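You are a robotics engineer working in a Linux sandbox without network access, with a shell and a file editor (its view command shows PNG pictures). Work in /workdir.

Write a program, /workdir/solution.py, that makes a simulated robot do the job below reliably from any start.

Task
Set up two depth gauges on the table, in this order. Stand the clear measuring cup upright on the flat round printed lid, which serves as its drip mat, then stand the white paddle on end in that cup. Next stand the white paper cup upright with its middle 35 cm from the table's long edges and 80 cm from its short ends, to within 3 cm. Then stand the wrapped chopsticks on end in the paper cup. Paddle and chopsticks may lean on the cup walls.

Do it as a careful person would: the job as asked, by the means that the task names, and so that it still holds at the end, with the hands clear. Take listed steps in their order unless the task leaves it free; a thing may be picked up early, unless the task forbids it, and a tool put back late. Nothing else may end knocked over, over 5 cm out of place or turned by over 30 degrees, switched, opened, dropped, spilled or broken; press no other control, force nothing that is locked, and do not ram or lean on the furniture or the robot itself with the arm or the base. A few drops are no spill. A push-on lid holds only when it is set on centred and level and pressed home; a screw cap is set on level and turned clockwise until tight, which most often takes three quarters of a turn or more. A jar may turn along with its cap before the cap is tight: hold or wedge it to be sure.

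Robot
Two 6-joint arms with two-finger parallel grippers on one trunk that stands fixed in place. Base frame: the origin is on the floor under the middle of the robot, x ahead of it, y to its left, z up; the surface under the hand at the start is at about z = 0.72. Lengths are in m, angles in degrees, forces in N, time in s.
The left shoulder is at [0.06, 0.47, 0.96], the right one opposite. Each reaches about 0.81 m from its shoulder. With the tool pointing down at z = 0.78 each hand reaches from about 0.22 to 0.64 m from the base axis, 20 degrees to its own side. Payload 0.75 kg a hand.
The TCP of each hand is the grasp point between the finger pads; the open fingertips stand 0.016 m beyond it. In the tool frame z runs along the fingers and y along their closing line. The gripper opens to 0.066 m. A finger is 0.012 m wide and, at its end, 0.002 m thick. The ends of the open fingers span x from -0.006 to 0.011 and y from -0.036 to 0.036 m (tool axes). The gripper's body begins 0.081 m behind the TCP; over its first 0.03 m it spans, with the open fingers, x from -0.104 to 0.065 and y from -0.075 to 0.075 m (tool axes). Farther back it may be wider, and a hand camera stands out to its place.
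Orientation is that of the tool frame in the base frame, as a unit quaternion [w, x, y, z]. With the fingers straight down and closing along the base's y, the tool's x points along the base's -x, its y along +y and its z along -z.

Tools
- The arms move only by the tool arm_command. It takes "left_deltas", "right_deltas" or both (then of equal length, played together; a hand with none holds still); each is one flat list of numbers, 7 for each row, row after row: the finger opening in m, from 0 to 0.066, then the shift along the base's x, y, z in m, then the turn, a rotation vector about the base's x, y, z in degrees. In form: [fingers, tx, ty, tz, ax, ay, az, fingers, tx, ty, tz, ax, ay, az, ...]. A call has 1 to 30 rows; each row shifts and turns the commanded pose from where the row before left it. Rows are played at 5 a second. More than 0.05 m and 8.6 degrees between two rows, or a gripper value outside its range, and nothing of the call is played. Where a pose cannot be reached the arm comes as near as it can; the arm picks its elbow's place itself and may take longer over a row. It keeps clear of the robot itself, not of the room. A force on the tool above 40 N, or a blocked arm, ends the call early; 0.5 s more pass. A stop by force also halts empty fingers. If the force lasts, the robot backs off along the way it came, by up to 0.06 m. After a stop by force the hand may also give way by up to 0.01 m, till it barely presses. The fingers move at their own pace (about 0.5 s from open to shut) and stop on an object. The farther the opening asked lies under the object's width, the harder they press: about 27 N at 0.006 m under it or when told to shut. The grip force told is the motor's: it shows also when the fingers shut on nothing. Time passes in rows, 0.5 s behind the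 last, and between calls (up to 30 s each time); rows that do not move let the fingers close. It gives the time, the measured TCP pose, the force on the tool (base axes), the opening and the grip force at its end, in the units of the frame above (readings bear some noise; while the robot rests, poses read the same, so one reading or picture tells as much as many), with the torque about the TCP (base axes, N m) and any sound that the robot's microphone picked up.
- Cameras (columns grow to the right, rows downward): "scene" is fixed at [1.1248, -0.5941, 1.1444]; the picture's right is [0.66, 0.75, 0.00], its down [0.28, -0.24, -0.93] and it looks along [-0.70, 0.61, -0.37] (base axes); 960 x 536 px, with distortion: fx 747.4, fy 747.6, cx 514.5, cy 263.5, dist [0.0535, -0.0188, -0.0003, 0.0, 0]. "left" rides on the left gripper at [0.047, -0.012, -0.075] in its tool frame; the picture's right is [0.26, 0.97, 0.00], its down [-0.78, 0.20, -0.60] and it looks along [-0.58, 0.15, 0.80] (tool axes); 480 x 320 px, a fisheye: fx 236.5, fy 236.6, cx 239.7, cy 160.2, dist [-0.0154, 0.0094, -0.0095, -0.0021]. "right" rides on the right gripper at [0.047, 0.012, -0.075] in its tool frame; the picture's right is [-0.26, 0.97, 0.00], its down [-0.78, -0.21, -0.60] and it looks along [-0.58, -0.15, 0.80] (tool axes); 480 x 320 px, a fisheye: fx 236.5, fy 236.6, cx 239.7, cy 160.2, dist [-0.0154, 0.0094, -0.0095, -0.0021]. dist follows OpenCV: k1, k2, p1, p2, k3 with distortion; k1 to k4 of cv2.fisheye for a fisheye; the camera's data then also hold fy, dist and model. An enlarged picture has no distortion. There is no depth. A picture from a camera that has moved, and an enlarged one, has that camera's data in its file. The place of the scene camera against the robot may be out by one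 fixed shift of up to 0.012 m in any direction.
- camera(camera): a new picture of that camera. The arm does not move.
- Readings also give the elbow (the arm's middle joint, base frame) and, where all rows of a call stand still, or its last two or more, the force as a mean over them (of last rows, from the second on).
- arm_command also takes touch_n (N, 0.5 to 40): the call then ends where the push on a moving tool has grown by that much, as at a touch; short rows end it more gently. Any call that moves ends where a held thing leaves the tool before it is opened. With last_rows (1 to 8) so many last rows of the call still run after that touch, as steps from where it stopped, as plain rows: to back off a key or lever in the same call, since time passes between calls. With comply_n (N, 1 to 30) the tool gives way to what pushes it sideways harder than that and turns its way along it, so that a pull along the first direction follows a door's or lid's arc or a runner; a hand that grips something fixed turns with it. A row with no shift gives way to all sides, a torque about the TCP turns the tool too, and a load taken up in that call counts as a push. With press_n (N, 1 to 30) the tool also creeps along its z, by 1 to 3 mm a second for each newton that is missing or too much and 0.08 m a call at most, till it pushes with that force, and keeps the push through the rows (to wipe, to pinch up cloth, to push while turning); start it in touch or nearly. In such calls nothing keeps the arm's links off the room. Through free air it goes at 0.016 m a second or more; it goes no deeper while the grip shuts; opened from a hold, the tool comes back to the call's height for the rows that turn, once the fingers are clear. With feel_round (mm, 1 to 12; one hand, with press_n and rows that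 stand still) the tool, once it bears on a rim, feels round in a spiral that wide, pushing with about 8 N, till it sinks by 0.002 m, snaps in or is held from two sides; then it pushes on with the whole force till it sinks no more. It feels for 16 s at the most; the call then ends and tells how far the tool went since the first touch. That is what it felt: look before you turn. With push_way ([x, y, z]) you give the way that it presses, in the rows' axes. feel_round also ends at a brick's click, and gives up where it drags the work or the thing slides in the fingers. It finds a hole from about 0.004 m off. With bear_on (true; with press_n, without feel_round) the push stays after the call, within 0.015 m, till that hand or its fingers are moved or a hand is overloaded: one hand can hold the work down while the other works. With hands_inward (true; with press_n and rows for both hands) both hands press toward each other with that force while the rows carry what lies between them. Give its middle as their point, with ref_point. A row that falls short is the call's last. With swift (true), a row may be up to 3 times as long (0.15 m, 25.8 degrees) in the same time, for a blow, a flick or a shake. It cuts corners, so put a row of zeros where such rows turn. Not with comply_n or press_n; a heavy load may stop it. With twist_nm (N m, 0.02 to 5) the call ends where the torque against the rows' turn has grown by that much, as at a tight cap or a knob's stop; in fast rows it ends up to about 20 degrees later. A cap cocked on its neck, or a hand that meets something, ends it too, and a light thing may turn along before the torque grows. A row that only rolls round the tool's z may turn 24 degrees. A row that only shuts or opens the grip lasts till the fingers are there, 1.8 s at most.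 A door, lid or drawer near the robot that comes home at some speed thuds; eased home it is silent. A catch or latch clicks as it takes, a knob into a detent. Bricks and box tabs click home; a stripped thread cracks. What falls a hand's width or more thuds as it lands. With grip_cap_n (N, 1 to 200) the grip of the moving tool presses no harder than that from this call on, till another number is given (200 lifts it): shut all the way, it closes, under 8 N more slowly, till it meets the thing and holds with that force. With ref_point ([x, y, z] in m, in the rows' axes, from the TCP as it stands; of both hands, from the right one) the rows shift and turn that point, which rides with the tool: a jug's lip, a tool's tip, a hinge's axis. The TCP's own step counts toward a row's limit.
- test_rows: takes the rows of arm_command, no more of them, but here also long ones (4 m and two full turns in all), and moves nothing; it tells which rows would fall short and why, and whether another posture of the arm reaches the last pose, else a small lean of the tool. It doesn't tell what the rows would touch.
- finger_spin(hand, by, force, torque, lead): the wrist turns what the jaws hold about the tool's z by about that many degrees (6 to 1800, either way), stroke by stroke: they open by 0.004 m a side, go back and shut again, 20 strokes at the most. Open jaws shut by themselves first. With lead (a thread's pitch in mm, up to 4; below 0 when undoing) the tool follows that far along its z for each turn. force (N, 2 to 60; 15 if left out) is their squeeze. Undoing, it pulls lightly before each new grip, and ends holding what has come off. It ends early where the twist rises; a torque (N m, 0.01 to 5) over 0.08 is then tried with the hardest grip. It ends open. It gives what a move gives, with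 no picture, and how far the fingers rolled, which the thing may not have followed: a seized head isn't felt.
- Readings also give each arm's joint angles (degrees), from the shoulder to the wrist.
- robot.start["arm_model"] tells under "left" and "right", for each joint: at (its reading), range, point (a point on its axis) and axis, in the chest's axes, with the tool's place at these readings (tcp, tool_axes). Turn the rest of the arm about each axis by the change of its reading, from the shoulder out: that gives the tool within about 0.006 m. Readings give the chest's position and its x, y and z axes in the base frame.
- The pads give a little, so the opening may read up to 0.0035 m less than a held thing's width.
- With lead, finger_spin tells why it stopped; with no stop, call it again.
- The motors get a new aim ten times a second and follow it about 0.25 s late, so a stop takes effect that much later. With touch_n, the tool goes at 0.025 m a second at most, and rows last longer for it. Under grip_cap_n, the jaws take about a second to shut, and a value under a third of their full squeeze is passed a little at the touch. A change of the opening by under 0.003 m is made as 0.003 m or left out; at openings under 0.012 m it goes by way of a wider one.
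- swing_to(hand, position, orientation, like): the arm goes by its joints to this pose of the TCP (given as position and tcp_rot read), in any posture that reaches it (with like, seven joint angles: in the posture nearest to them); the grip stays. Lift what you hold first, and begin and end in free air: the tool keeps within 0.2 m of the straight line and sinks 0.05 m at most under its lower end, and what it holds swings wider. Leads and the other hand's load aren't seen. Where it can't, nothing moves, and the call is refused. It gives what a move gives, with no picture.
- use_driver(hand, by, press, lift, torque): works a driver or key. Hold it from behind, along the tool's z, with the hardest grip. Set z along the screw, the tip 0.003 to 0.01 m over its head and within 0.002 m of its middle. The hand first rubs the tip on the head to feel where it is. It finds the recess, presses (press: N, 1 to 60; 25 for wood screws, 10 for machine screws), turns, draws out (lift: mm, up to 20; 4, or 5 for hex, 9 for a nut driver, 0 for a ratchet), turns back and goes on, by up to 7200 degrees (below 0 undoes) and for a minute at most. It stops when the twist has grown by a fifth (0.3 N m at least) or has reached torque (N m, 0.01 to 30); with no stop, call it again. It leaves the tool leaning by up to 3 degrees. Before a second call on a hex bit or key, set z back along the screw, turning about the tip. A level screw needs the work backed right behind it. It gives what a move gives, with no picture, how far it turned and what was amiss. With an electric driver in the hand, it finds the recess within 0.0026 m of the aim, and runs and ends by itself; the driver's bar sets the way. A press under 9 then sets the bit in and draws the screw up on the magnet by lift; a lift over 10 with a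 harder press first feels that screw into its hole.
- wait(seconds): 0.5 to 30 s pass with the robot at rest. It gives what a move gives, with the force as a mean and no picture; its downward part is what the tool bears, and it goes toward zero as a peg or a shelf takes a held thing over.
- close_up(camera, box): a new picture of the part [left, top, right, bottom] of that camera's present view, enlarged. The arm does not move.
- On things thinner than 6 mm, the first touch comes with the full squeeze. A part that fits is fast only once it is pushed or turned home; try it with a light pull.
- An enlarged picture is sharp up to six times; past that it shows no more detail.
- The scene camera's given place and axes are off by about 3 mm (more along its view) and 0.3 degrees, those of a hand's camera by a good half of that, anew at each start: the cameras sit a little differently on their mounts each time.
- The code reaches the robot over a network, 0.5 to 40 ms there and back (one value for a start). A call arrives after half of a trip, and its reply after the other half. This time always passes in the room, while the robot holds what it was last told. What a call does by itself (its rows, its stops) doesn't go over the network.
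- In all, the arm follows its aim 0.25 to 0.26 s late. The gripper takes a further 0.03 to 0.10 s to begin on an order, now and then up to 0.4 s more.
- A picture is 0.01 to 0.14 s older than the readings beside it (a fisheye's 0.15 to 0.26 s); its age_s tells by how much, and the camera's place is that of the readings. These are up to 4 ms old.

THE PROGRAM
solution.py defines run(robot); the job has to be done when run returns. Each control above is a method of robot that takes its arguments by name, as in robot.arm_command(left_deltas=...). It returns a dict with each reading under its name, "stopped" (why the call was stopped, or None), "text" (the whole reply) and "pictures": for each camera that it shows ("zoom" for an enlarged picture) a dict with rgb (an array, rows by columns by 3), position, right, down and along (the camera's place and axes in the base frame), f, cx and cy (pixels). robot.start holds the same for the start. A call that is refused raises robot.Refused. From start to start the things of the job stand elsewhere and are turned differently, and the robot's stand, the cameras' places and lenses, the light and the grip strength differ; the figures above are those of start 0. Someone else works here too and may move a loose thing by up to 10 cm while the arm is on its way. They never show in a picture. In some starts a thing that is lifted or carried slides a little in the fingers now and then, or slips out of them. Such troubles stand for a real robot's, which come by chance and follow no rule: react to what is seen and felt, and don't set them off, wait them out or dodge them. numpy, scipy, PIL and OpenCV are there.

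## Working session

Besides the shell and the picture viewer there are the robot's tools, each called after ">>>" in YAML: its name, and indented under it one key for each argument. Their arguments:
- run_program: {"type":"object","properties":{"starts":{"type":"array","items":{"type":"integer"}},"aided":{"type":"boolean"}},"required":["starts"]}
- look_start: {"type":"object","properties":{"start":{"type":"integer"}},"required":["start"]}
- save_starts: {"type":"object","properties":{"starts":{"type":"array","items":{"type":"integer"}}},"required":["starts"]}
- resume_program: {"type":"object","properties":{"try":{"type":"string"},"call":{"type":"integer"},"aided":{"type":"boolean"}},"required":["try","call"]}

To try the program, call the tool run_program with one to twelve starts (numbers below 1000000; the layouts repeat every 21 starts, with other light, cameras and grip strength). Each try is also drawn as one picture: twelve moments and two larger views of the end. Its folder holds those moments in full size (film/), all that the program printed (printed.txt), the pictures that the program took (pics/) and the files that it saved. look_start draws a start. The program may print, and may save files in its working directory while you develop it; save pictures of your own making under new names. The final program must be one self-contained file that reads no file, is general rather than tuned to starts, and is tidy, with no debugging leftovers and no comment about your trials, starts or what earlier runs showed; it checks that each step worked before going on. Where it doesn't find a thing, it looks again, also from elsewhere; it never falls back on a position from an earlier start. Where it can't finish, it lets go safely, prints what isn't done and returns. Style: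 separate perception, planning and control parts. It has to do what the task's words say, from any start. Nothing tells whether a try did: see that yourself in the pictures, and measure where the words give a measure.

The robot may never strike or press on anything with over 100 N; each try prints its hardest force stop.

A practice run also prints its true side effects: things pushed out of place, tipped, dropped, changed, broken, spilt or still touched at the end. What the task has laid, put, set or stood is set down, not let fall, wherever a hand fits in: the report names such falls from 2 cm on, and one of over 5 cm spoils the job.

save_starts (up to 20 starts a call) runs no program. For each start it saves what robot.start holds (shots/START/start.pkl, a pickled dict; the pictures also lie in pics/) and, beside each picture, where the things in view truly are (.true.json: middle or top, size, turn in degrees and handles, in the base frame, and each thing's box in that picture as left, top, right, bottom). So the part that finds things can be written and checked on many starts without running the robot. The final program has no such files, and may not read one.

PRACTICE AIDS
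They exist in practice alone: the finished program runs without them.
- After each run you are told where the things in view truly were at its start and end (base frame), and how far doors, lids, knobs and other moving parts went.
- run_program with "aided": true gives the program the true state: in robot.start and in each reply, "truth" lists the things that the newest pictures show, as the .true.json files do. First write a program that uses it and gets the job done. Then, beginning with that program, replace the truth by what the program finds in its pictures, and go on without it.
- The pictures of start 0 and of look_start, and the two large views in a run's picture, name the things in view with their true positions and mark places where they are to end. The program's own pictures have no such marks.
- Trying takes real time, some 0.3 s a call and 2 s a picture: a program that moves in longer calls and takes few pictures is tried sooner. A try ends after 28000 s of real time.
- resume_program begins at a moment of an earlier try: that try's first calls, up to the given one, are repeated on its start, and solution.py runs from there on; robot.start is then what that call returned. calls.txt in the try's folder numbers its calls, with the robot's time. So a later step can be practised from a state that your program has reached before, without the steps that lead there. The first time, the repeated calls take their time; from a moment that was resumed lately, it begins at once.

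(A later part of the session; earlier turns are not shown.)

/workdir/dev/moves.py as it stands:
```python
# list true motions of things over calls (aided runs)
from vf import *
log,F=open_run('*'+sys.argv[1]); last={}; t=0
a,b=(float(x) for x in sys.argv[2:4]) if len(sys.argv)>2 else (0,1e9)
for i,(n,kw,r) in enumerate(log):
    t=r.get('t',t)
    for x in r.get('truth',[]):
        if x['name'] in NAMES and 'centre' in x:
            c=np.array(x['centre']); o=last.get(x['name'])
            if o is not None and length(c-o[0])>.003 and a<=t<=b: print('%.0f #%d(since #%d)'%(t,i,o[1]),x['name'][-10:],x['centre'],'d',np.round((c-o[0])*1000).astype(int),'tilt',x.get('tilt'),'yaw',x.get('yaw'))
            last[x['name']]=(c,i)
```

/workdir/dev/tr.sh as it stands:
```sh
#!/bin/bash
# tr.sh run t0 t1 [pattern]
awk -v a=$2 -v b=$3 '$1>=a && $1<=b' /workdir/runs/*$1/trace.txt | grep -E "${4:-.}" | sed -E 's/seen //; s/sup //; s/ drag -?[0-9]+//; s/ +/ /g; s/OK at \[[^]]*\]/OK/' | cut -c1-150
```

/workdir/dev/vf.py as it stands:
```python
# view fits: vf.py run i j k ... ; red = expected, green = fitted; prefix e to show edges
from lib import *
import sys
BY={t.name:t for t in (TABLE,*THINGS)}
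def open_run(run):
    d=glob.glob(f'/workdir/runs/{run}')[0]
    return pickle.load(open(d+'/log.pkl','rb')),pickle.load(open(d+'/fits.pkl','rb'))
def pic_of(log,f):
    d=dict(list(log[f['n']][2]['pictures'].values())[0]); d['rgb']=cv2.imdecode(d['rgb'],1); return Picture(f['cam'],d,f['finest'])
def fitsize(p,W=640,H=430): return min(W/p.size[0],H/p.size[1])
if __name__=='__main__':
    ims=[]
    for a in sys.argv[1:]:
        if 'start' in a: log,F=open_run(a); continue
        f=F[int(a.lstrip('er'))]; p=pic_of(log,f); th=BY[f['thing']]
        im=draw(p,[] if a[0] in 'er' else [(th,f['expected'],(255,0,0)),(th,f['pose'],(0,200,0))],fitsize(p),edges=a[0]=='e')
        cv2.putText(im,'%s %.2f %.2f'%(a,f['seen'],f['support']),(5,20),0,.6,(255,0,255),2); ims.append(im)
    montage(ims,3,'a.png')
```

```bash
cd /workdir/dev; python3 moves.py 010_start109 205 400 | grep -E "paper" | cut -c1-110; ./tr.sh 010_start109 245 290 "PLAN|PRINT|SEARCH|fit.*(chop)|END|move"; echo; python3 moves.py 010_start111 95 110 | cut -c1-110;  ./tr.sh 010_start111 130 160 "PLAN|PRINT|SEARCH|move"; ./tr.sh 010_start111 315 320 END;  ./tr.sh 010_start105 150 172 "PLAN|PRINT|SEARCH|move"
```

```text
205 #123(since #122) paper cup [0.497, -0.05, 0.785] d [ 1  1 -5] tilt 1 yaw -163.0
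206 #124(since #123) paper cup [0.494, -0.051, 0.787] d [-3 -1  2] tilt 1 yaw -163.0
210 #127(since #126) paper cup [0.499, -0.049, 0.783] d [ 5  2 -4] tilt 1 yaw -165.0
211 #128(since #127) paper cup [0.497, -0.046, 0.786] d [-2  3  3] tilt 0 yaw -164.0
213 #129(since #128) paper cup [0.497, -0.05, 0.779] d [ 0 -4 -7] tilt 1 yaw -165.0
214 #130(since #129) paper cup [0.497, -0.05, 0.774] d [ 0  0 -5] tilt 1 yaw -165.0
257 #154(since #153) paper cup [0.493, -0.07, 0.773] d [ -4 -21   0] tilt 0 yaw -177.0
 245.5 #148 move l to [0.370 0.232 0.738] q [-28 44 93 -20 68 154] off [0.4 0.4 -0.1] 0.5deg F [-7 4 5] w 0.0438
 246.8 #149 move l to [0.370 0.232 0.735] q [-28 45 93 -20 68 155] off [0.8 0.3 2.8] 0.4deg F [-13 10 12] w 0.0432
 250.1 #151 move l to [0.371 0.232 0.768] q [-28 41 93 -20 71 154] off [-1.8 1.4 -4.5] 0.5deg F [11 -6 -9] w 0.0107
 250.1 #152 fit167 lw chopst 0.59 0.96 sur 0 tint 0.92 [2 0 -0 -0 -0 0] OK yaw 10 elev 0.4 err [5.8 -3.4 0.9] tilt 0.4/0
 250.1 #153 fit168 sw chopst 0.99 0.87 sur 1 tint 0.00 [-3 -0 -1 -0 1 0] OK yaw 10 elev -0.2 err [3.7 -3.9 -0.4] tilt 0.2/0
 257.2 #154 move l to [0.424 -0.045 1.019] q [-71 42 71 94 65 71] off [4.5 -3.8 -7.0] 2.3deg F [-6 17 2] w 0.0107
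 257.2 #155 fit173 lw chopst 0.59 0.97 sur 0 tint 0.00 [1 -1 1 0 -1 0] OK yaw 178 elev 65.2 err [0.6 -2.6 2.2] tilt 114.7/114
 257.2 #156 fit175 sw chopst 1.00 0.89 sur 1 tint 0.00 [-7 -0 -1 1 0 0] OK yaw 178 elev 65.4 err [2.8 -0.6 1.6] tilt 114.5/114
 260.8 #157 move l to [0.420 -0.067 1.008] q [-73 46 64 93 68 72] off [0.4 1.3 -0.9] 0.5deg F [-6 20 2] w 0.0107
 260.8 #158 fit181 lw chopst 0.59 0.86 sur 0 tint 0.00 [1 0 1 -0 -0 0] OK yaw 176 elev 63.7 err [4.5 -4.4 1.9] tilt 116.3/115
 260.8 #159 fit183 sw chopst 1.00 0.90 sur 0 tint 0.00 [1 0 1 0 1 -0] OK yaw 176 elev 64.2 err [2.9 -4.0 1.7] tilt 115.8/115
 266.0 #160 move l to [0.421 -0.068 0.890] q [-73 59 65 98 69 58] off [-0.8 0.7 0.5] 0.7deg F [-6 18 6] w 0.0107
 272.0 #162 move l to [0.420 -0.067 1.021] q [-73 46 63 93 68 73] off [0.1 -3.8 -7.0] 0.6deg F [-1 -2 -7] w 0.0438
 273.8 #164 fit190 lw chopst 0.60 0.47 sur 2 tint 0.00 [1 -26 5 23 -3 -13]
 273.8 #165 fit191 lz chopst 0.22 0.41 sur 0 tint 0.00 [0 -2 11 9 -5 -1]
 273.8 #166 fit196 sw chopst 0.40 0.93 sur 2 tint 0.00 [1 -26 3 2 -6 -13] OK yaw -163 elev 56.4 err [0.0 -24.2 6.6] tilt 122.0/124
 283.7 #168 move l to [0.328 0.550 1.030] q [18 -14 107 -1 88 17] off [-0.6 1.0 19.5] 2.8deg F [12 4 6] w 0.0658
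 283.7 #169 fit201 sw chopst 0.40 0.96 sur 0 tint 0.00 [3 -7 -1 2 0 -3] OK yaw -160 elev 56.0 err [-0.3 -28.3 7.9] tilt 122.1/124
 283.7 #170 fit206 sw chopst 0.40 0.94 sur 0 tint 0.00 [3 -4 -1 1 -0 -2] OK yaw -159 elev 55.6 err [-0.4 -30.9 9.2] tilt 122.2/124
 283.7 #171 fit211 sw chopst 0.40 0.97 sur 0 tint 0.00 [3 -5 -1 0 -0 -2] OK yaw -157 elev 55.2 err [-0.6 -34.0 10.5] tilt 122.3/124
 283.7 #172 fit216 sw chopst 0.41 0.97 sur 0 tint 0.00 [3 -2 -0 1 -0 -0] OK yaw -156 elev 55.0 err [-0.9 -36.2 11.8] tilt 122.3/124
 283.7 #172 END table at [0.501 -0.052 0.720] err [1.4 -2.3 0.0] tilt 0.0/None
 283.7 #172 END paper cup at [0.498 -0.075 0.773] err [2.9 -3.6 0.2] tilt 0.0/0
 283.7 #172 END measuring cup at [0.536 -0.195 0.771] err [2.4 -4.0 1.1] tilt 0.0/0
 283.7 #172 END lid at [0.537 -0.189 0.722] err [3.8 -2.6 -0.3] tilt 0.0/0
 283.7 #172 END paddle at [0.573 -0.208 0.823] yaw 146 elev -57.9 err [6.6 -0.3 -1.1] tilt 57.9/58
 283.7 #172 END chopsticks at [0.463 -0.106 0.825] yaw -156 elev 55.0 err [-0.9 -36.2 11.8] tilt 122.3/124

98 #62(since #61) ing paddle [0.353, 0.004, 0.756] d [-228 -269   -2] tilt 5 yaw 150.0
101 #65(since #64) ing paddle [0.348, -0.005, 0.739] d [ -5  -9 -17] tilt 8 yaw 150.0
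105 #68(since #67) ing paddle [0.341, -0.008, 0.724] d [ -7  -4 -15] tilt 0 yaw 147.0
 131.7 #81 move r to [0.414 -0.054 0.743] q [45 57 60 13 67 -106] off [0.9 0.2 0.6] 0.5deg F [3 4 4] w 0.0436
 133.1 #82 move r to [0.414 -0.054 0.741] q [45 57 60 13 67 -106] off [-0.7 -1.7 -1.4] 0.5deg F [-10 -9 4] w 0.0436
 134.4 #83 move r to [0.414 -0.054 0.736] q [45 58 59 13 67 -106] off [0.1 -0.7 0.8] 0.2deg F [-15 -15 7] w 0.0432
 135.8 #84 move r to [0.414 -0.054 0.734] q [45 58 59 13 67 -106] off [0.8 0.5 3.1] 0.1deg F [4 4 12] w 0.0449
 139.0 #86 move r to [0.416 -0.053 0.767] q [45 55 60 13 69 -105] off [-1.3 -2.5 -7.5] 0.8deg F [15 15 -9] w 0.0168
 140.6 #87 move r to [0.416 -0.053 0.767] q [45 55 59 13 70 -106] off [0.0 1.8 -1.2] 0.4deg F [-1 -1 -8] w 0.0168
 140.6 #89 PRINT Setback: there is no clear way for the right hand.
 144.4 #90 move r to [0.416 -0.051 0.798] q [45 52 58 13 73 -105] off [0.7 -0.0 0.3] 0.3deg F [-1 -1 -9] w 0.0168
 148.9 #92 move r to [0.585 -0.195 1.039] q [41 40 47 -46 80 -107] off [4.3 8.4 -1.5] 2.2deg F [21 17 3] w 0.0168
 153.1 #96 move r to [0.582 -0.193 1.022] q [43 36 63 -59 73 -91] off [0.8 -0.9 1.0] 0.9deg F [18 17 -0] w 0.0168
 158.2 #99 move r to [0.579 -0.192 0.918] q [44 42 73 -65 68 -75] off [-3.4 -2.1 3.1] 0.4deg F [2 3 4] w 0.0168
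 159.5 #100 move r to [0.579 -0.192 0.918] q [44 43 72 -64 68 -76] off [-1.2 -1.2 -1.0] 0.2deg F [-14 -12 2] w 0.0168
 152.2 #93 move r to [0.504 -0.003 0.768] q [45 63 46 10 52 -41] off [-5.9 -5.5 -14.1] 1.8deg F [-0 -1 -9] w 0.0170
 153.8 #94 move r to [0.504 -0.003 0.768] q [45 63 43 10 53 -41] off [4.0 3.2 6.0] 0.8deg F [2 3 -7] w 0.0170
 155.3 #95 move r to [0.504 -0.004 0.768] q [45 63 45 10 51 -41] off [0.6 -0.0 -3.2] 0.3deg F [26 24 -9] w 0.0169
 155.3 #97 PRINT Setback: there is no clear way for the right hand.
 159.6 #98 move r to [0.505 -0.004 0.828] q [45 59 42 8 60 -38] off [1.7 0.8 -0.7] 0.4deg F [1 1 -10] w 0.0169
 167.4 #104 move r to [0.532 -0.220 1.035] q [46 36 53 -50 89 -94] off [6.9 11.2 -1.3] 4.7deg F [16 17 4] w 0.0169
 171.2 #108 move r to [0.532 -0.220 1.024] q [45 32 61 -49 86 -87] off [-2.3 -0.4 11.5] 1.4deg F [18 20 4] w 0.0169
```

```bash
cd /workdir && wc -l parts/*.py && cat parts/a_head.py parts/b_things.py parts/c_kin.py
```

```text
  113 parts/a_head.py
  106 parts/b_things.py
   65 parts/c_kin.py
  246 parts/d_picture.py
  167 parts/e_belief.py
  148 parts/f_eyes.py
  287 parts/g_plan.py
  119 parts/h_arm.py
  226 parts/i_job.py
 1477 total
"""Set up two depth gauges: a paddle in a measuring cup on a lid, and chopsticks
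in a paper cup in the middle of the table.

Perception fits the things' outlines to the edges in pictures. Every fit feeds one
Kalman filter, which holds the things' poses and the errors of arms and cameras.
Planning chooses grasps and clear paths. Control plays them on the soft arms.
The job does the steps in their order and checks each one by sight.

Poses are 4 x 4 matrices, lengths are in metres and angles in radians.
"""
from collections import namedtuple
from contextlib import suppress
from enum import IntEnum
from functools import cached_property

import cv2
import numpy as np
from scipy.ndimage import binary_fill_holes
from scipy.spatial.transform import Rotation

SIDES = ("left", "right")
CAMERAS = ("scene", *SIDES)
X, Y, Z = 0, 1, 2
DEG = np.pi / 180
TABLE_Z = 0.72


class Setback(Exception):
    """An action did not work out; the step has to look again and start over."""


def other_side(side):
    return SIDES[1 - SIDES.index(side)]


# ======================================================================================
# Geometry
# ======================================================================================

def shift(x=0.0, y=0.0, z=0.0):
    """Translation(s); the arguments broadcast."""
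    offset = np.stack(np.broadcast_arrays(x, y, z), -1)
    pose = np.tile(np.eye(4), offset.shape[:-1] + (1, 1))
    pose[..., :3, 3] = offset
    return pose


def turn(axis, angle):
    """Rotation(s) about a coordinate axis."""
    pose = np.tile(np.eye(4), np.shape(angle) + (1, 1))
    i, j = (axis + 1) % 3, (axis + 2) % 3
    pose[..., i, i] = pose[..., j, j] = np.cos(angle)
    pose[..., j, i] = np.sin(angle)
    pose[..., i, j] = -np.sin(angle)
    return pose


def nudge(step):
    """Pose(s) from six numbers each: a shift and a rotation vector."""
    step = np.asarray(step, float)
    pose = shift(step[..., 0], step[..., 1], step[..., 2])
    pose[..., :3, :3] = Rotation.from_rotvec(step[..., 3:]).as_matrix()
    return pose


def step_between(start, end):
    """The six numbers with start @ nudge(step) == end."""
    change = np.linalg.inv(start) @ end
    return np.r_[change[:3, 3], Rotation.from_matrix(change[:3, :3]).as_rotvec()]


def moved(pose, points):
    """Points (n x 3) carried by pose(s)."""
    return points @ np.swapaxes(pose[..., :3, :3], -1, -2) + pose[..., None, :3, 3]


def length(vectors):
    return np.linalg.norm(vectors, axis=-1)


def unit(vectors):
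    return vectors / (length(vectors)[..., None] + 1e-12)


def heading(vector):
    return np.arctan2(vector[..., 1], vector[..., 0])


def levelled(pose, z):
    """The pose laid flat at a height."""
    return shift(*pose[:2, 3], z) @ turn(Z, heading(pose[:3, X]))


def grid(*axes):
    """All combinations of the values, as one array for each axis."""
    return [values.ravel() for values in np.meshgrid(*axes, indexing="ij")]


def scatter(shifts, degrees, pivot=np.eye(4)):
    """Covariance of a pose's nudge, from standard deviations along and about a pivot's axes."""
    axes = pivot[:3, :3].T
    ways = np.block([[axes, np.zeros((3, 3))], [np.cross(pivot[:3, 3], axes), axes]])
    ways *= np.r_[shifts, np.multiply(degrees, DEG)][:, None]
    return ways.T @ ways


def ring(radius, z, count):
    """Points on a level circle, and its tangents there."""
    angle = np.linspace(0, 2 * np.pi, count, endpoint=False)
    cos, sin = np.cos(angle), np.sin(angle)
    return np.c_[radius * cos, radius * sin, np.full(count, z)], np.c_[-sin, cos, 0 * cos]


# ======================================================================================
# The things. outline(eye) gives points and tangents of the edges seen from a place,
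# body holds points all over a thing, and tinted those that bear its telling tint.
# ======================================================================================

class Cup:
    """An open cone; its origin is the middle of its foot."""
    is_round = True
    grip_widths = (0.0005, 0.012)   # what the fingers may read on its wall

    def __init__(self, name, foot, top, height, tint):
        self.name, self.foot, self.top, self.height, self.tint = name, foot, top, height, tint
        self.slope = np.arctan2(top - foot, height)
        self.body = np.vstack([ring(self.radius_at(z), z, 12)[0] for z in (0, height / 2, height)])
        band = ring(foot, 0.004, 24)[0]
        self.tinted = band[band[:, X] > foot / 2]

    def radius_at(self, z):
        return self.foot + (self.top - self.foot) * z / self.height

    def outline(self, eye):
        toward = unit(eye * [1, 1, 0])
        grazing = self.radius_at(eye[Z]) / (length(eye[:2]) + 1e-9)
        rim, foot = ring(self.top, self.height, 56), ring(self.foot, 0, 40)
        near = foot[0] @ toward > grazing * self.foot
        points, tangents = [rim[0], foot[0][near]], [rim[1], foot[1][near]]
        if abs(grazing) < 1:
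            z = np.linspace(0.05, 0.95, 18) * self.height
            for angle in heading(eye) + np.arccos(grazing) * np.array([-1, 1]):
                line = np.c_[np.outer(self.radius_at(z), [np.cos(angle), np.sin(angle)]), z]
                points.append(line)
                tangents.append(np.tile(unit(line[1] - line[0]), (len(z), 1)))
        return np.vstack(points), np.vstack(tangents)


class Lid:
    """A flat disc with a printed ring; its origin is the middle of its underside."""
    name, is_round, tint = "lid", True, "green"
    radius, height = 0.05, 0.006
    body = ring(radius, height, 12)[0]
    tinted = ring(0.0393, height, 24)[0]

    def outline(self, eye):
        foot = ring(self.radius, 0, 40)
        near = foot[0] @ eye > self.radius ** 2
        edges = [ring(radius, self.height, 40) for radius in (0.038, 0.0405, 0.048)]
        edges.append((foot[0][near], foot[1][near]))
        return tuple(np.vstack(part) for part in zip(*edges))


class Stick:
    """A flat thing, mirror-symmetric about its x axis; z runs from 0 to its height."""
    is_round = False

    def __init__(self, name, profile, height, tint, tinted, seams=()):
        self.name, self.height, self.tint = name, height, tint
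        self.half_length, self.half_width = np.max(profile, axis=0)
        handle = 2 * profile[0][1]
        self.grip_widths = (handle - 0.005, handle + 0.005)
        self.tinted = np.linspace([tinted[0], 0, height], [tinted[1], 0, height], 12)
        self.seams = np.transpose(grid(seams, np.linspace(-0.4, 0.4, 6) * handle, 0))
        side = np.c_[profile, np.zeros(len(profile))]
        bends = np.vstack([side * [1, -1, 1], side[::-1]])
        points, tangents = [], []
        for start, way in zip(bends, np.roll(bends, -1, axis=0) - bends):
            count = round(length(way / [0.005, 0.002, 1]))      # the ends weigh more
            points += [start + way * (i + 0.5) / count for i in range(count)]
            tangents += [unit(way)] * count
        self.border, self.tangents = np.array(points), np.array(tangents)
        self.body = self.border[::5] + [0, 0, height / 2]

    def outline(self, eye):
        facing = np.sum(np.cross(self.tangents, [0, 0, 1]) * (eye - self.border), axis=1) > 0
        upper, lower = facing | (eye[Z] > self.height), facing | (eye[Z] < 0)
        up = np.array([0, 0, self.height])
        points = [self.border[upper] + up, self.border[lower], self.seams + up * (eye[Z] > 0)]
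        across = np.tile([0, 1, 0], (len(self.seams), 1))
        return np.vstack(points), np.vstack([self.tangents[upper], self.tangents[lower], across])


class Table:
    """The table top; its origin is its middle. The edge under the robot's deck is left out."""
    name, height = "table", 0.0
    half_size = np.array([0.35, 0.8])

    def outline(self, eye):
        x, y = self.half_size
        bends = np.array([[0.05 - x, -y, 0], [x, -y, 0], [x, y, 0], [0.05 - x, y, 0]])
        edges = [np.linspace(start, end, 50) for start, end in zip(bends, bends[1:])]
        return np.vstack(edges), np.repeat(unit(np.diff(bends, axis=0)), 50, axis=0)


TABLE, LID = Table(), Lid()
MEASURING_CUP = Cup("measuring cup", foot=0.0322, top=0.0393, height=0.09, tint="clear")
PAPER_CUP = Cup("paper cup", foot=0.0335, top=0.0453, height=0.105, tint="green")
PADDLE = Stick("paddle", [(-0.11, 0.009), (0.03, 0.009), (0.03, 0.0115), (0.05, 0.027),
                          (0.092, 0.027), (0.101, 0.024), (0.107, 0.018), (0.11, 0.009)],
               height=0.008, tint="cream", tinted=(-0.1, 0.1))
CHOPSTICKS = Stick("chopsticks", [(-0.105, 0.006), (-0.025, 0.006), (-0.025, 0.0072),
                                  (0.105, 0.0072)],
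                   height=0.005, tint="wood", tinted=(-0.1, -0.03), seams=[-0.025])
CUP_FLOOR = 0.004
CUPS = (PAPER_CUP, MEASURING_CUP)
THINGS = (*CUPS, LID, PADDLE, CHOPSTICKS)


# ======================================================================================
# The arms' geometry
# ======================================================================================

class Linkage:
    """Kinematics of one arm: waist, shoulder, elbow and a roll-pitch-roll wrist."""
    USED = [0, 1, 3, 4, 5, 6]

    def __init__(self, start, side):
        self.side, model = side, start["arm_model"][side]
        shoulder, elbow, wrist = np.array(model["point"])[[1, 3, 5]]
        self.base = shoulder + start["chest position"]
        self.upper, self.fore = length(elbow - shoulder), length(wrist - elbow)
        self.tool = length(model["tcp"] - wrist)
        mirror = np.sign(model["axis"][0][Z])
        self.signs = np.array([mirror, 1, 1, mirror, 1, mirror])
        self.limits = np.array(model["range"])[self.USED].T * DEG
        waist, lift = self._angles(model["at"])[:2]
        outward = (elbow - shoulder) @ [np.cos(waist), np.sin(waist), 0]
        self.crank = np.arctan2(outward, elbow[Z] - shoulder[Z]) - lift

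    def _angles(self, reading):
        return np.array(reading)[self.USED] * self.signs * DEG

    def read(self, reply):
        """The joints in a reply; its TCP position tells them finer than its angles do."""
        joints = self._angles(reply[f"{self.side}_joint angles"])
        pose = self.tcp(joints)
        pose[:3, 3] = reply[f"{self.side}_position"]
        finer = self.solve(pose)
        return finer if np.abs(finer - joints).max() < DEG else joints

    def frames(self, joints):
        """Frames at the shoulder, elbow, wrist and TCP; each z runs along the arm."""
        q = np.moveaxis(np.asarray(joints), -1, 0)
        shoulder = shift(*self.base) @ turn(Z, q[0]) @ turn(Y, q[1] + self.crank)
        elbow = shoulder @ shift(z=self.upper) @ turn(Y, q[2] - self.crank)
        wrist = elbow @ shift(z=self.fore) @ turn(Z, q[3]) @ turn(Y, q[4])
        return shoulder, elbow, wrist, wrist @ turn(Z, q[5]) @ shift(z=self.tool)

    def tcp(self, joints):
        return self.frames(joints)[-1]

    def solve(self, pose):
        """Joints for TCP pose(s), elbow up and wrist bent down; NaN out of reach."""
        wrist = pose[..., :3, 3] - pose[..., :3, Z] * self.tool - self.base
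        cos = (length(wrist) ** 2 - self.upper ** 2 - self.fore ** 2) / (2 * self.upper * self.fore)
        bend = np.arccos(np.where(np.abs(cos) < 1, cos, np.nan))
        lift = (np.arctan2(length(wrist[..., :2]), wrist[..., Z])
                - np.arctan2(self.fore * np.sin(bend), self.upper + self.fore * cos))
        rest = turn(Y, -lift - bend) @ turn(Z, -heading(wrist)) @ pose
        return np.stack([heading(wrist), lift - self.crank, bend + self.crank,
                         heading(rest[..., :3, Z]), np.arccos(np.clip(rest[..., Z, Z], -1, 1)),
                         np.arctan2(rest[..., Z, Y], -rest[..., Z, X])], -1)

    def levers(self, joints):
        """The lever that weight at the hand has on each joint."""
        shoulder, elbow, wrist, tcp = self.frames(joints)
        load = moved(tcp, np.array([[-0.02, 0, -0.09]]))[..., 0, :]
        axes = [(shoulder, Y), (elbow, Y), (elbow, Z), (wrist, Y), (wrist, Z)]
        levers = [np.cross(frame[..., :3, axis], load - frame[..., :3, 3])[..., Z]
                  for frame, axis in axes]
        return np.stack([0 * levers[0]] + levers, -1)
```

```bash
cd /workdir && cat parts/d_picture.py parts/e_belief.py
```

```text
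# ======================================================================================
# Perception: pictures and outline fitting
# ======================================================================================

class Picture:
    """One picture with its lens and its edges, indexed by direction."""
    BINS = 12

    def __init__(self, camera, data, finest_focal=np.inf):
        self.camera = camera
        self.pose = shift(*data["position"])
        axes = np.array([data["right"], data["down"], data["along"]]).T
        self.pose[:3, :3] = Rotation.from_matrix(axes).as_matrix()
        self.focal = np.array([data["f"], data.get("fy", data["f"])], float)
        self.centre = np.array([data["cx"], data["cy"]], float) - 0.5
        self.lens, self.distortion = data.get("model"), data.get("dist")
        rgb = np.asarray(data["rgb"], np.float32)
        scale = finest_focal / self.focal[0]
        if scale < 1:
            rgb = cv2.resize(rgb, None, fx=scale, fy=scale, interpolation=cv2.INTER_AREA)
            self.focal, self.centre = self.focal * scale, (self.centre + 0.5) * scale - 0.5
        self.rgb, self.size = rgb, np.array(rgb.shape[1::-1])

    @cached_property
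    def dark(self):
        """Where the robot's black parts are."""
        grey = cv2.GaussianBlur(self.rgb, (0, 0), 1).max(axis=2)
        return grey < 0.38 * np.percentile(grey, 90)

    @cached_property
    def hidden(self):
        """Where no edge can be expected. A hand's own fingers are always in front."""
        grow = cv2.erode if self.camera == "scene" else cv2.dilate
        return grow(np.uint8(self.dark), np.ones((5, 5))) > 0

    @cached_property
    def edges(self):
        """Edge mask and edge normals; brightness and hue count by their own grain."""
        mix = np.float32([[1 / 3, 1 / 3, 1 / 3], [1, 0, -1], [-0.5, 1, -0.5]])
        smooth = cv2.GaussianBlur(self.rgb @ mix.T, (0, 0), 1.0)
        smooth[..., 1:] = cv2.GaussianBlur(smooth[..., 1:], (0, 0), 0.8)
        dx, dy = (cv2.Sobel(smooth, cv2.CV_32F, *order) / 8 for order in ((1, 0), (0, 1)))
        grain = np.percentile(np.hypot(dx, dy)[~self.dark], 30, axis=0)
        grain = np.float32(np.clip(grain, [0.22, 0.12, 0.12], [0.6, 0.35, 0.35]))
        dx, dy = dx / grain, dy / grain
        xx, yy, xy = (dx * dx).sum(2), (dy * dy).sum(2), (dx * dy).sum(2)
        contrast = np.sqrt((xx + yy + np.hypot(xx - yy, 2 * xy)) / 2)
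        contrast -= 0.7 * cv2.morphologyEx(contrast, cv2.MORPH_OPEN, np.ones((9, 9)))  # shading
        normal = np.arctan2(cv2.blur(2 * xy, (3, 3)), cv2.blur(xx - yy, (3, 3))) / 2
        dx, dy = (np.int16(20 * contrast * part(normal)) for part in (np.cos, np.sin))
        return (cv2.Canny(dx, dy, 20 * 3.0, 20 * 5.0, L2gradient=True) > 0) & ~self.hidden, normal

    @cached_property
    def nearest_edge(self):
        return self._index(self.edges[0])

    @cached_property
    def nearest_border(self):
        """Like nearest_edge, for the edges round the table top alone."""
        whole = np.uint8(binary_fill_holes(self.top))
        rim = cv2.morphologyEx(whole, cv2.MORPH_GRADIENT, np.ones((13, 13)))
        return self._index(self.edges[0] & (rim > 0))

    def _index(self, edges):
        """For each direction and pixel, the nearest of these edges that runs that way."""
        index = []
        for angle in np.arange(self.BINS, dtype=np.float32) * np.pi / self.BINS:
            alike = edges & (np.abs(np.cos(self.edges[1] - angle)) > np.cos(20 * DEG))
            alike[0, 0] = True
            label = cv2.distanceTransformWithLabels(
                np.uint8(~alike), cv2.DIST_L2, 5, labelType=cv2.DIST_LABEL_PIXEL)[1]
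            index.append(np.int16(np.argwhere(alike)[:, ::-1])[label - 1])
        return np.array(index)

    @cached_property
    def top(self):
        """The bare table top: the plain, pale areas that lie before the robot."""
        plain = cv2.erode(np.uint8(~(self.edges[0] | self.dark)), np.ones((7, 7)))
        plain &= np.ptp(self.rgb, axis=2) < 0.24 * self.rgb.max(axis=2) + 0.2 * np.maximum(
            self.rgb[..., 2] - self.rgb[..., 0], 0)
        count, areas = cv2.connectedComponents(plain)
        before = np.transpose(grid(np.arange(0.3, 0.72, 0.02), np.arange(-0.6, 0.6, 0.02), TABLE_Z))
        cells, inside = self.cells(self.project(moved(np.linalg.inv(self.pose), before)))
        votes = np.bincount(areas[cells][inside], minlength=count)
        votes[0] = 0
        return (votes > max(3, 0.1 * votes.max()))[areas]

    @cached_property
    def tints(self):
        """Where each tint is, judged against the picture's pale parts."""
        logs = np.log(cv2.GaussianBlur(self.rgb, (0, 0), 0.7) + 8)
        colourful = np.where(self.dark, np.inf, np.ptp(logs, axis=2))
        pale = colourful <= max(0.3, colourful.min())
        red, green, blue = np.moveaxis(logs - np.median(logs[pale][::16], axis=0), -1, 0)
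        return {"green": cv2.dilate(np.uint8(green - red > 0.07), np.ones((5, 5))),
                "wood": red - blue > 0.25, "cream": (red - blue > 0.015) & (red - blue < 0.25),
                "clear": np.abs(green - red) < 0.07}

    def tint(self, thing, poses):
        """How much of its tint a thing would show at pose(s) in the camera's frame."""
        cells = self.cells(self.project(moved(poses, thing.tinted)))[0]
        return self.tints[thing.tint][cells].mean(-1)

    def project(self, points):
        """Pixels of points given in the camera's frame."""
        k = self.distortion
        x, y, z = np.moveaxis(points, -1, 0)
        if self.lens == "fisheye":
            off_axis = np.hypot(x, y) + 1e-9
            angle = np.minimum(np.arctan2(off_axis, z), 1.4)
            scale = angle * np.polyval([*k[3::-1], 1], angle ** 2) / off_axis
        else:
            scale = 1 / np.maximum(z, 1e-3)
            if self.lens is not None:
                squared = np.minimum((x * x + y * y) * scale ** 2, 2)
                scale = scale * np.polyval([k[4], k[1], k[0], 1], squared)
        return np.stack([x * scale, y * scale], -1) * self.focal + self.centre

    def cells(self, pixels):
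        """Array indices of pixels, and which of them lie in the picture."""
        kept = np.clip(pixels, 2, self.size - 3)
        column, row = np.moveaxis((kept + 0.5).astype(int), -1, 0)
        return (row, column), (kept == pixels).all(-1)


class Fit:
    """The best match of a thing's outline near an expected pose in the camera's frame.

    spread is the covariance of that pose's error, as a nudge. Afterwards: pose is the
    fitted pose, seen the share of the outline in view, support the share of that which
    lies on edges, and surprise the squared Mahalanobis distance from the expectation.
    information and pull are the edges' evidence on the nudge, in information form.
    """
    TOLERANCE = 2.0
    INDEPENDENT_EDGES = 14

    def __init__(self, picture, thing, expected, spread, covered=False, guesses=1000):
        self.picture, self.expected, self.hidden = picture, expected, picture.hidden | covered
        self.index = picture.nearest_border if thing is TABLE else picture.nearest_edge
        self.points, self.tangents = thing.outline(np.linalg.inv(expected)[:3, 3])
        self.prior = np.linalg.inv(spread + 1e-10 * np.eye(6))
        steps = np.random.default_rng(0).multivariate_normal(np.zeros(6), 1.7 * spread, guesses)
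        steps[0] = 0
        pixels, _, _, gaps, visible = self._match(steps)
        strays = length(pixels - pixels[0])[visible > 0]
        tolerance = np.clip(np.median(strays) / 3 if strays.size else 0, 3, 14)
        steps = steps[np.argsort(-self._merit(steps, gaps, visible, tolerance))[:guesses // 50]]
        for width in np.geomspace(tolerance, self.TOLERANCE, 7):
            steps = self._improve(steps, width)[0]
        merit = self._merit(steps, *self._match(steps)[3:], self.TOLERANCE)
        step = steps[[np.argmax(merit)]]
        eye = np.linalg.inv(expected @ nudge(step[0]))[:3, 3]
        self.points, self.tangents = thing.outline(eye)
        for _ in range(4):
            step, information, pull = self._improve(step, self.TOLERANCE)
        gaps, visible = self._match(step)[3:]
        self.step, self.information, self.pull = step[0], information[0], pull[0]
        self.pose = expected @ nudge(self.step)
        self.seen = visible.mean()
        self.support = np.sum(visible * (gaps < self.TOLERANCE)) / max(visible.sum(), 1)
        self.surprise = self.step @ self.prior @ self.step

    def surprise_under(self, spread):
        """How much the edges disagree with the expected pose, given that it is this sure."""
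        return self.step @ np.linalg.solve(np.eye(6) + self.information @ spread, self.pull)

    def _match(self, steps):
        return match_edges(self.picture, self.index, self.hidden, self.expected @ nudge(steps),
                           self.points, self.tangents)

    def _merit(self, steps, gaps, visible, tolerance):
        agreement = visible * (np.exp(-(gaps / tolerance) ** 2) - 0.35)
        surprise = np.einsum("ki,ij,kj->k", steps, self.prior, steps)
        return agreement.sum(1) / max(visible.sum(1).max(), 1) - 0.003 * surprise

    def _improve(self, steps, width):
        """One robust Gauss-Newton round for each of the steps."""
        pixels, normals, offsets, gaps, visible = self._match(steps)
        poses = self.expected @ nudge((steps[:, None] + 1e-5 * np.eye(6)).reshape(-1, 6))
        places = moved(poses.reshape(-1, 6, 4, 4), self.points)
        slopes = np.einsum("kjnc,knc->knj", self.picture.project(places) - pixels[:, None],
                           normals) / 1e-5
        weights = visible * np.exp(-(gaps / width) ** 2)
        weights *= np.minimum(self.INDEPENDENT_EDGES / (weights.sum(1, keepdims=True) + 1e-9), 0.3)
        weights /= (width / 4) ** 2 + (0.0004 * self.picture.focal[0] / length(places[:, 0])) ** 2
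        information = np.einsum("kni,kn,knj->kij", slopes, weights, slopes)
        pull = (np.einsum("kni,kn->ki", slopes, weights * offsets)
                + np.einsum("kij,kj->ki", information, steps))
        return np.linalg.solve(information + self.prior, pull[..., None])[..., 0], information, pull


def match_edges(picture, index, hidden, poses, points, tangents):
    """Lay an outline on a picture at each pose. Gives its pixels and normals, the way to
    the nearest like edge along the normal, the distance to it, and how much of the
    outline each point shows: nothing if it is out of view, else 1 on average."""
    pixels = picture.project(moved(poses, points))
    along = picture.project(moved(poses, points + 1e-4 * tangents)) - pixels
    stretch = length(along) + 1e-12
    normals = along[..., ::-1] * [1, -1] / stretch[..., None]
    bins = np.round(heading(normals) * picture.BINS / np.pi).astype(int) % picture.BINS
    cells, inside = picture.cells(pixels)
    way = index[(bins, *cells)] - pixels
    visible = (inside & ~hidden[cells]) * stretch / stretch.mean(-1, keepdims=True)
    return pixels, normals, np.sum(way * normals, -1), length(way), visible


def scan_table(picture, camera, table, thing):
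    """Search the whole table for a thing. Gives likely poses, the best first."""
    spans = [np.arange(0.05 - half, half - 0.05, 0.007) for half in TABLE.half_size]
    spots = moved(table, np.transpose(grid(*spans, 0)))
    view = np.linalg.inv(camera)
    middles = moved(view, spots + [0, 0, thing.height / 2])
    cells, inside = picture.cells(picture.project(middles))
    scale = picture.focal[0] / length(middles)
    clear = cv2.distanceTransform(np.uint8(~picture.edges[0]), cv2.DIST_L2, 3)[cells]
    busy = inside & ~picture.dark[cells] & (clear < (0.04 if thing.is_round else 0.008) * scale)
    spots, scale = spots[busy], scale[busy, None]
    if not len(spots):
        return []
    if thing.is_round:
        toward = camera[:3, 3] - spots
        eye = np.array([np.median(length(toward[:, :2])), 0, toward[0, Z]])
        yaws = [heading(toward)]
    else:
        eye, yaws = np.array([0, 0, 1.0]), np.arange(0, 360, 6) * DEG
    points, tangents = (part[::3] for part in thing.outline(eye))
    poses = np.array([shift(*spots.T) @ turn(Z, yaw) for yaw in yaws])
    merits = []
    for batch in view @ poses:
        gaps, visible = match_edges(picture, picture.nearest_edge, picture.hidden,
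                                    batch, points, tangents)[3:]
        merits.append(np.mean(visible * (np.exp(-(gaps / (0.006 * scale)) ** 2) - 0.35), 1))
    order = np.argsort(-np.ravel(merits))[:3000]
    poses, merits = poses.reshape(-1, 4, 4)[order], np.ravel(merits)[order]
    poses = poses[np.argsort(-merits - 0.25 * picture.tint(thing, view @ poses))]
    spread = np.diag([0.006, 0.006, 0.003, 0, 0, 0 if thing.is_round else 3 * DEG]) ** 2
    found = []
    while len(poses) and len(found) < 5:
        fit = Fit(picture, thing, view @ poses[0], spread, guesses=200)
        score = fit.seen * (fit.support - 0.35) + 0.25 * picture.tint(thing, fit.pose)
        found.append((score, camera @ fit.pose))
        apart = length(poses[:, :3, 3] - poses[0, :3, 3]) > 0.025
        poses = poses[apart | (poses[:, :3, X] @ poses[0, :3, X] < 0.9)]
    return sorted(found, key=lambda item: -item[0])


# ======================================================================================
# Perception: what is believed about things, arms and cameras
# ======================================================================================

class Belief:
    """A Kalman filter over the things' poses and the errors of arms and cameras.

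    An arm's error is an offset and a sag of each joint, a shift of its base, and a small
    rest at the hand that is forgotten as the posture changes.
    """
    ARM_ERRORS = {"offset": np.array([1.2, 1.2, 1.5, 3.0, 3.0, 3.0]) * DEG,
                  "sag": np.array([0, 1.5, 1.5, 5, 5, 15]) * DEG,
                  "base": [0.012] * 3,
                  "rest": [0.0015] * 3 + [0.4 * DEG] * 3,
                  "mount": [0.0015] * 3 + [0.2 * DEG] * 3}
    SCENE_ERROR = [0.007] * 3 + [0.3 * DEG] * 3

    def __init__(self, start):
        self.linkages = {side: Linkage(start, side) for side in SIDES}
        blocks = {"scene": self.SCENE_ERROR, **{thing: [0] * 6 for thing in (TABLE, *THINGS)}}
        blocks.update({(side, name): sigmas
                       for side in SIDES for name, sigmas in self.ARM_ERRORS.items()})
        ends = np.cumsum([len(sigmas) for sigmas in blocks.values()])
        self.at = {key: slice(end - len(blocks[key]), end) for key, end in zip(blocks, ends)}
        self.mean = np.zeros(ends[-1])
        self.cov = np.diag(np.concatenate(list(blocks.values())) ** 2)
        self.joints, self.anchor, self.holder = {}, {}, {}
        self.scene = Picture("scene", start["pictures"]["scene"])
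        self.note_readings(start)
        for side in SIDES:
            self._trust_plain_posture(side)

    def _trust_plain_posture(self, side):
        """With the fingers pointing down, the TCP is read right to some millimetres."""
        linkage = self.linkages[side]
        read = shift(0.45, linkage.base[Y] / 2, 0.8) @ turn(Y, np.pi)
        joints = linkage.solve(read)
        slopes = self._slopes(lambda state: self.hand(side, joints, state), [side])
        self._update(slopes, np.diag([1, 1, 1, 0, 0, 0]) / 0.005 ** 2, np.zeros(6))

    # -- poses -------------------------------------------------------------------------

    def _bend(self, side, joints, state):
        return (state[self.at[side, "offset"]]
                + state[self.at[side, "sag"]] * self.linkages[side].levers(joints))

    def hand(self, side, joints=None, state=None):
        """Where the TCP truly is at these joint readings."""
        joints = self.joints[side] if joints is None else joints
        state = self.mean if state is None else state
        tcp = self.linkages[side].tcp(joints + self._bend(side, joints, state))
        return shift(*state[self.at[side, "base"]]) @ tcp @ nudge(state[self.at[side, "rest"]])

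    def joints_for(self, side, pose):
        """The joint readings at which the TCP truly is at the pose(s)."""
        tcp = (shift(*-self.mean[self.at[side, "base"]]) @ pose
               @ np.linalg.inv(nudge(self.mean[self.at[side, "rest"]])))
        joints = self.linkages[side].solve(tcp)
        return joints - self._bend(side, joints, self.mean)

    def camera(self, picture, state=None):
        """Where the camera of a picture that was just taken truly is."""
        state = self.mean if state is None else state
        side = picture.camera
        if side == "scene":
            return picture.pose @ nudge(state[self.at["scene"]])
        mount = np.linalg.inv(self.linkages[side].tcp(self.joints[side])) @ picture.pose
        return self.hand(side, state=state) @ mount @ nudge(state[self.at[side, "mount"]])

    def pose(self, thing, state=None):
        state = self.mean if state is None else state
        pose = self.anchor[thing] @ nudge(state[self.at[thing]])
        return self.hand(self.holder[thing], state=state) @ pose if self.holder[thing] else pose

    def grasp(self, thing):
        """The TCP in the frame of the thing that it holds."""
        return np.linalg.inv(self.pose(thing)) @ self.hand(self.holder[thing])

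    def knows(self, thing):
        return thing in self.holder

    def rests(self, thing):
        return self.knows(thing) and not self.holder[thing]

    def load(self, side):
        """The thing in that hand, if any."""
        return next((thing for thing, holder in self.holder.items() if holder == side), None)

    def doubt(self, thing):
        """Standard deviations of a thing's pose, in its own axes."""
        return np.sqrt(np.diag(self.cov)[self.at[thing]])

    def is_bare(self, points):
        """Whether the latest scene picture shows bare table at these points."""
        view = np.linalg.inv(self.camera(self.scene))
        cells, inside = self.scene.cells(self.scene.project(moved(view, points)))
        return inside & self.scene.top[cells]

    # -- changes -----------------------------------------------------------------------

    def note_readings(self, reply):
        for side in SIDES:
            joints = self.linkages[side].read(reply)
            kept = np.exp(-length(joints - self.joints.get(side, joints)) / (40 * DEG))
            at = self.at[side, "rest"]
            self.mean[at] *= kept
            self.cov[at] *= kept
            self.cov[:, at] *= kept
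            self.cov[at, at] += (1 - kept ** 2) * np.diag(self.ARM_ERRORS["rest"]) ** 2
            self.joints[side] = joints

    def assume(self, thing, pose, spread, holder=None):
        """Drop all that is known of a thing and put it at a pose, loose or in a hand."""
        at = self.at[thing]
        self.mean[at] = self.cov[at] = self.cov[:, at] = 0
        self.cov[at, at] = spread
        self.holder[thing] = holder
        self.anchor[thing] = np.linalg.inv(self.hand(holder)) @ pose if holder else pose

    def loosen(self, thing, spread):
        """Allow for a thing having moved."""
        self.cov[self.at[thing], self.at[thing]] += spread

    def drop(self, thing):
        """A thing has left the fingers. A stick that was over a cup may have fallen into
        it; anything else may be anywhere."""
        pose = self.pose(thing)
        foot = min(moved(pose, thing.body), key=lambda point: point[Z])
        del self.holder[thing]
        for cup in filter(self.rests, CUPS):
            floor = self.pose(cup)[:3, 3]
            if not thing.is_round and length((foot - floor)[:2]) < cup.top:
                self.assume(thing, shift(z=floor[Z] + CUP_FLOOR - foot[Z]) @ pose, 0)

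    def expect(self, picture, thing):
        """A thing's pose in a camera's frame, its covariance, and its slopes by the state."""
        def relative(state):
            return np.linalg.inv(self.camera(picture, state)) @ self.pose(thing, state)

        slopes = self._slopes(relative, [thing, picture.camera, self.holder[thing]])
        return relative(self.mean), slopes @ self.cov @ slopes.T, slopes

    def absorb(self, fit, slopes):
        """Take in a fit, allowing for the outline not being quite the thing's own."""
        misfit = np.diag([0.0005] * 3 + [0.15 * DEG] * 3) ** 2
        soften = np.linalg.inv(np.eye(6) + fit.information @ misfit)
        self._update(slopes, soften @ fit.information, soften @ fit.pull)

    def _update(self, slopes, information, pull):
        gain = self.cov @ slopes.T @ np.linalg.inv(
            np.eye(6) + information @ slopes @ self.cov @ slopes.T)
        self.mean = self.mean + gain @ pull
        cov = self.cov - gain @ information @ slopes @ self.cov
        self.cov = (cov + cov.T) / 2

    def _slopes(self, pose_of, owners):
        """How a pose is nudged by each part of the state that belongs to the owners."""
        pose, slopes = pose_of(self.mean), np.zeros((6, len(self.mean)))
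        for key, at in self.at.items():
            if (key[0] if isinstance(key, tuple) else key) in owners:
                for index in range(at.start, at.stop):
                    state = self.mean.copy()
                    state[index] += 1e-6
                    slopes[:, index] = step_between(pose, pose_of(state)) / 1e-6
        return slopes
```

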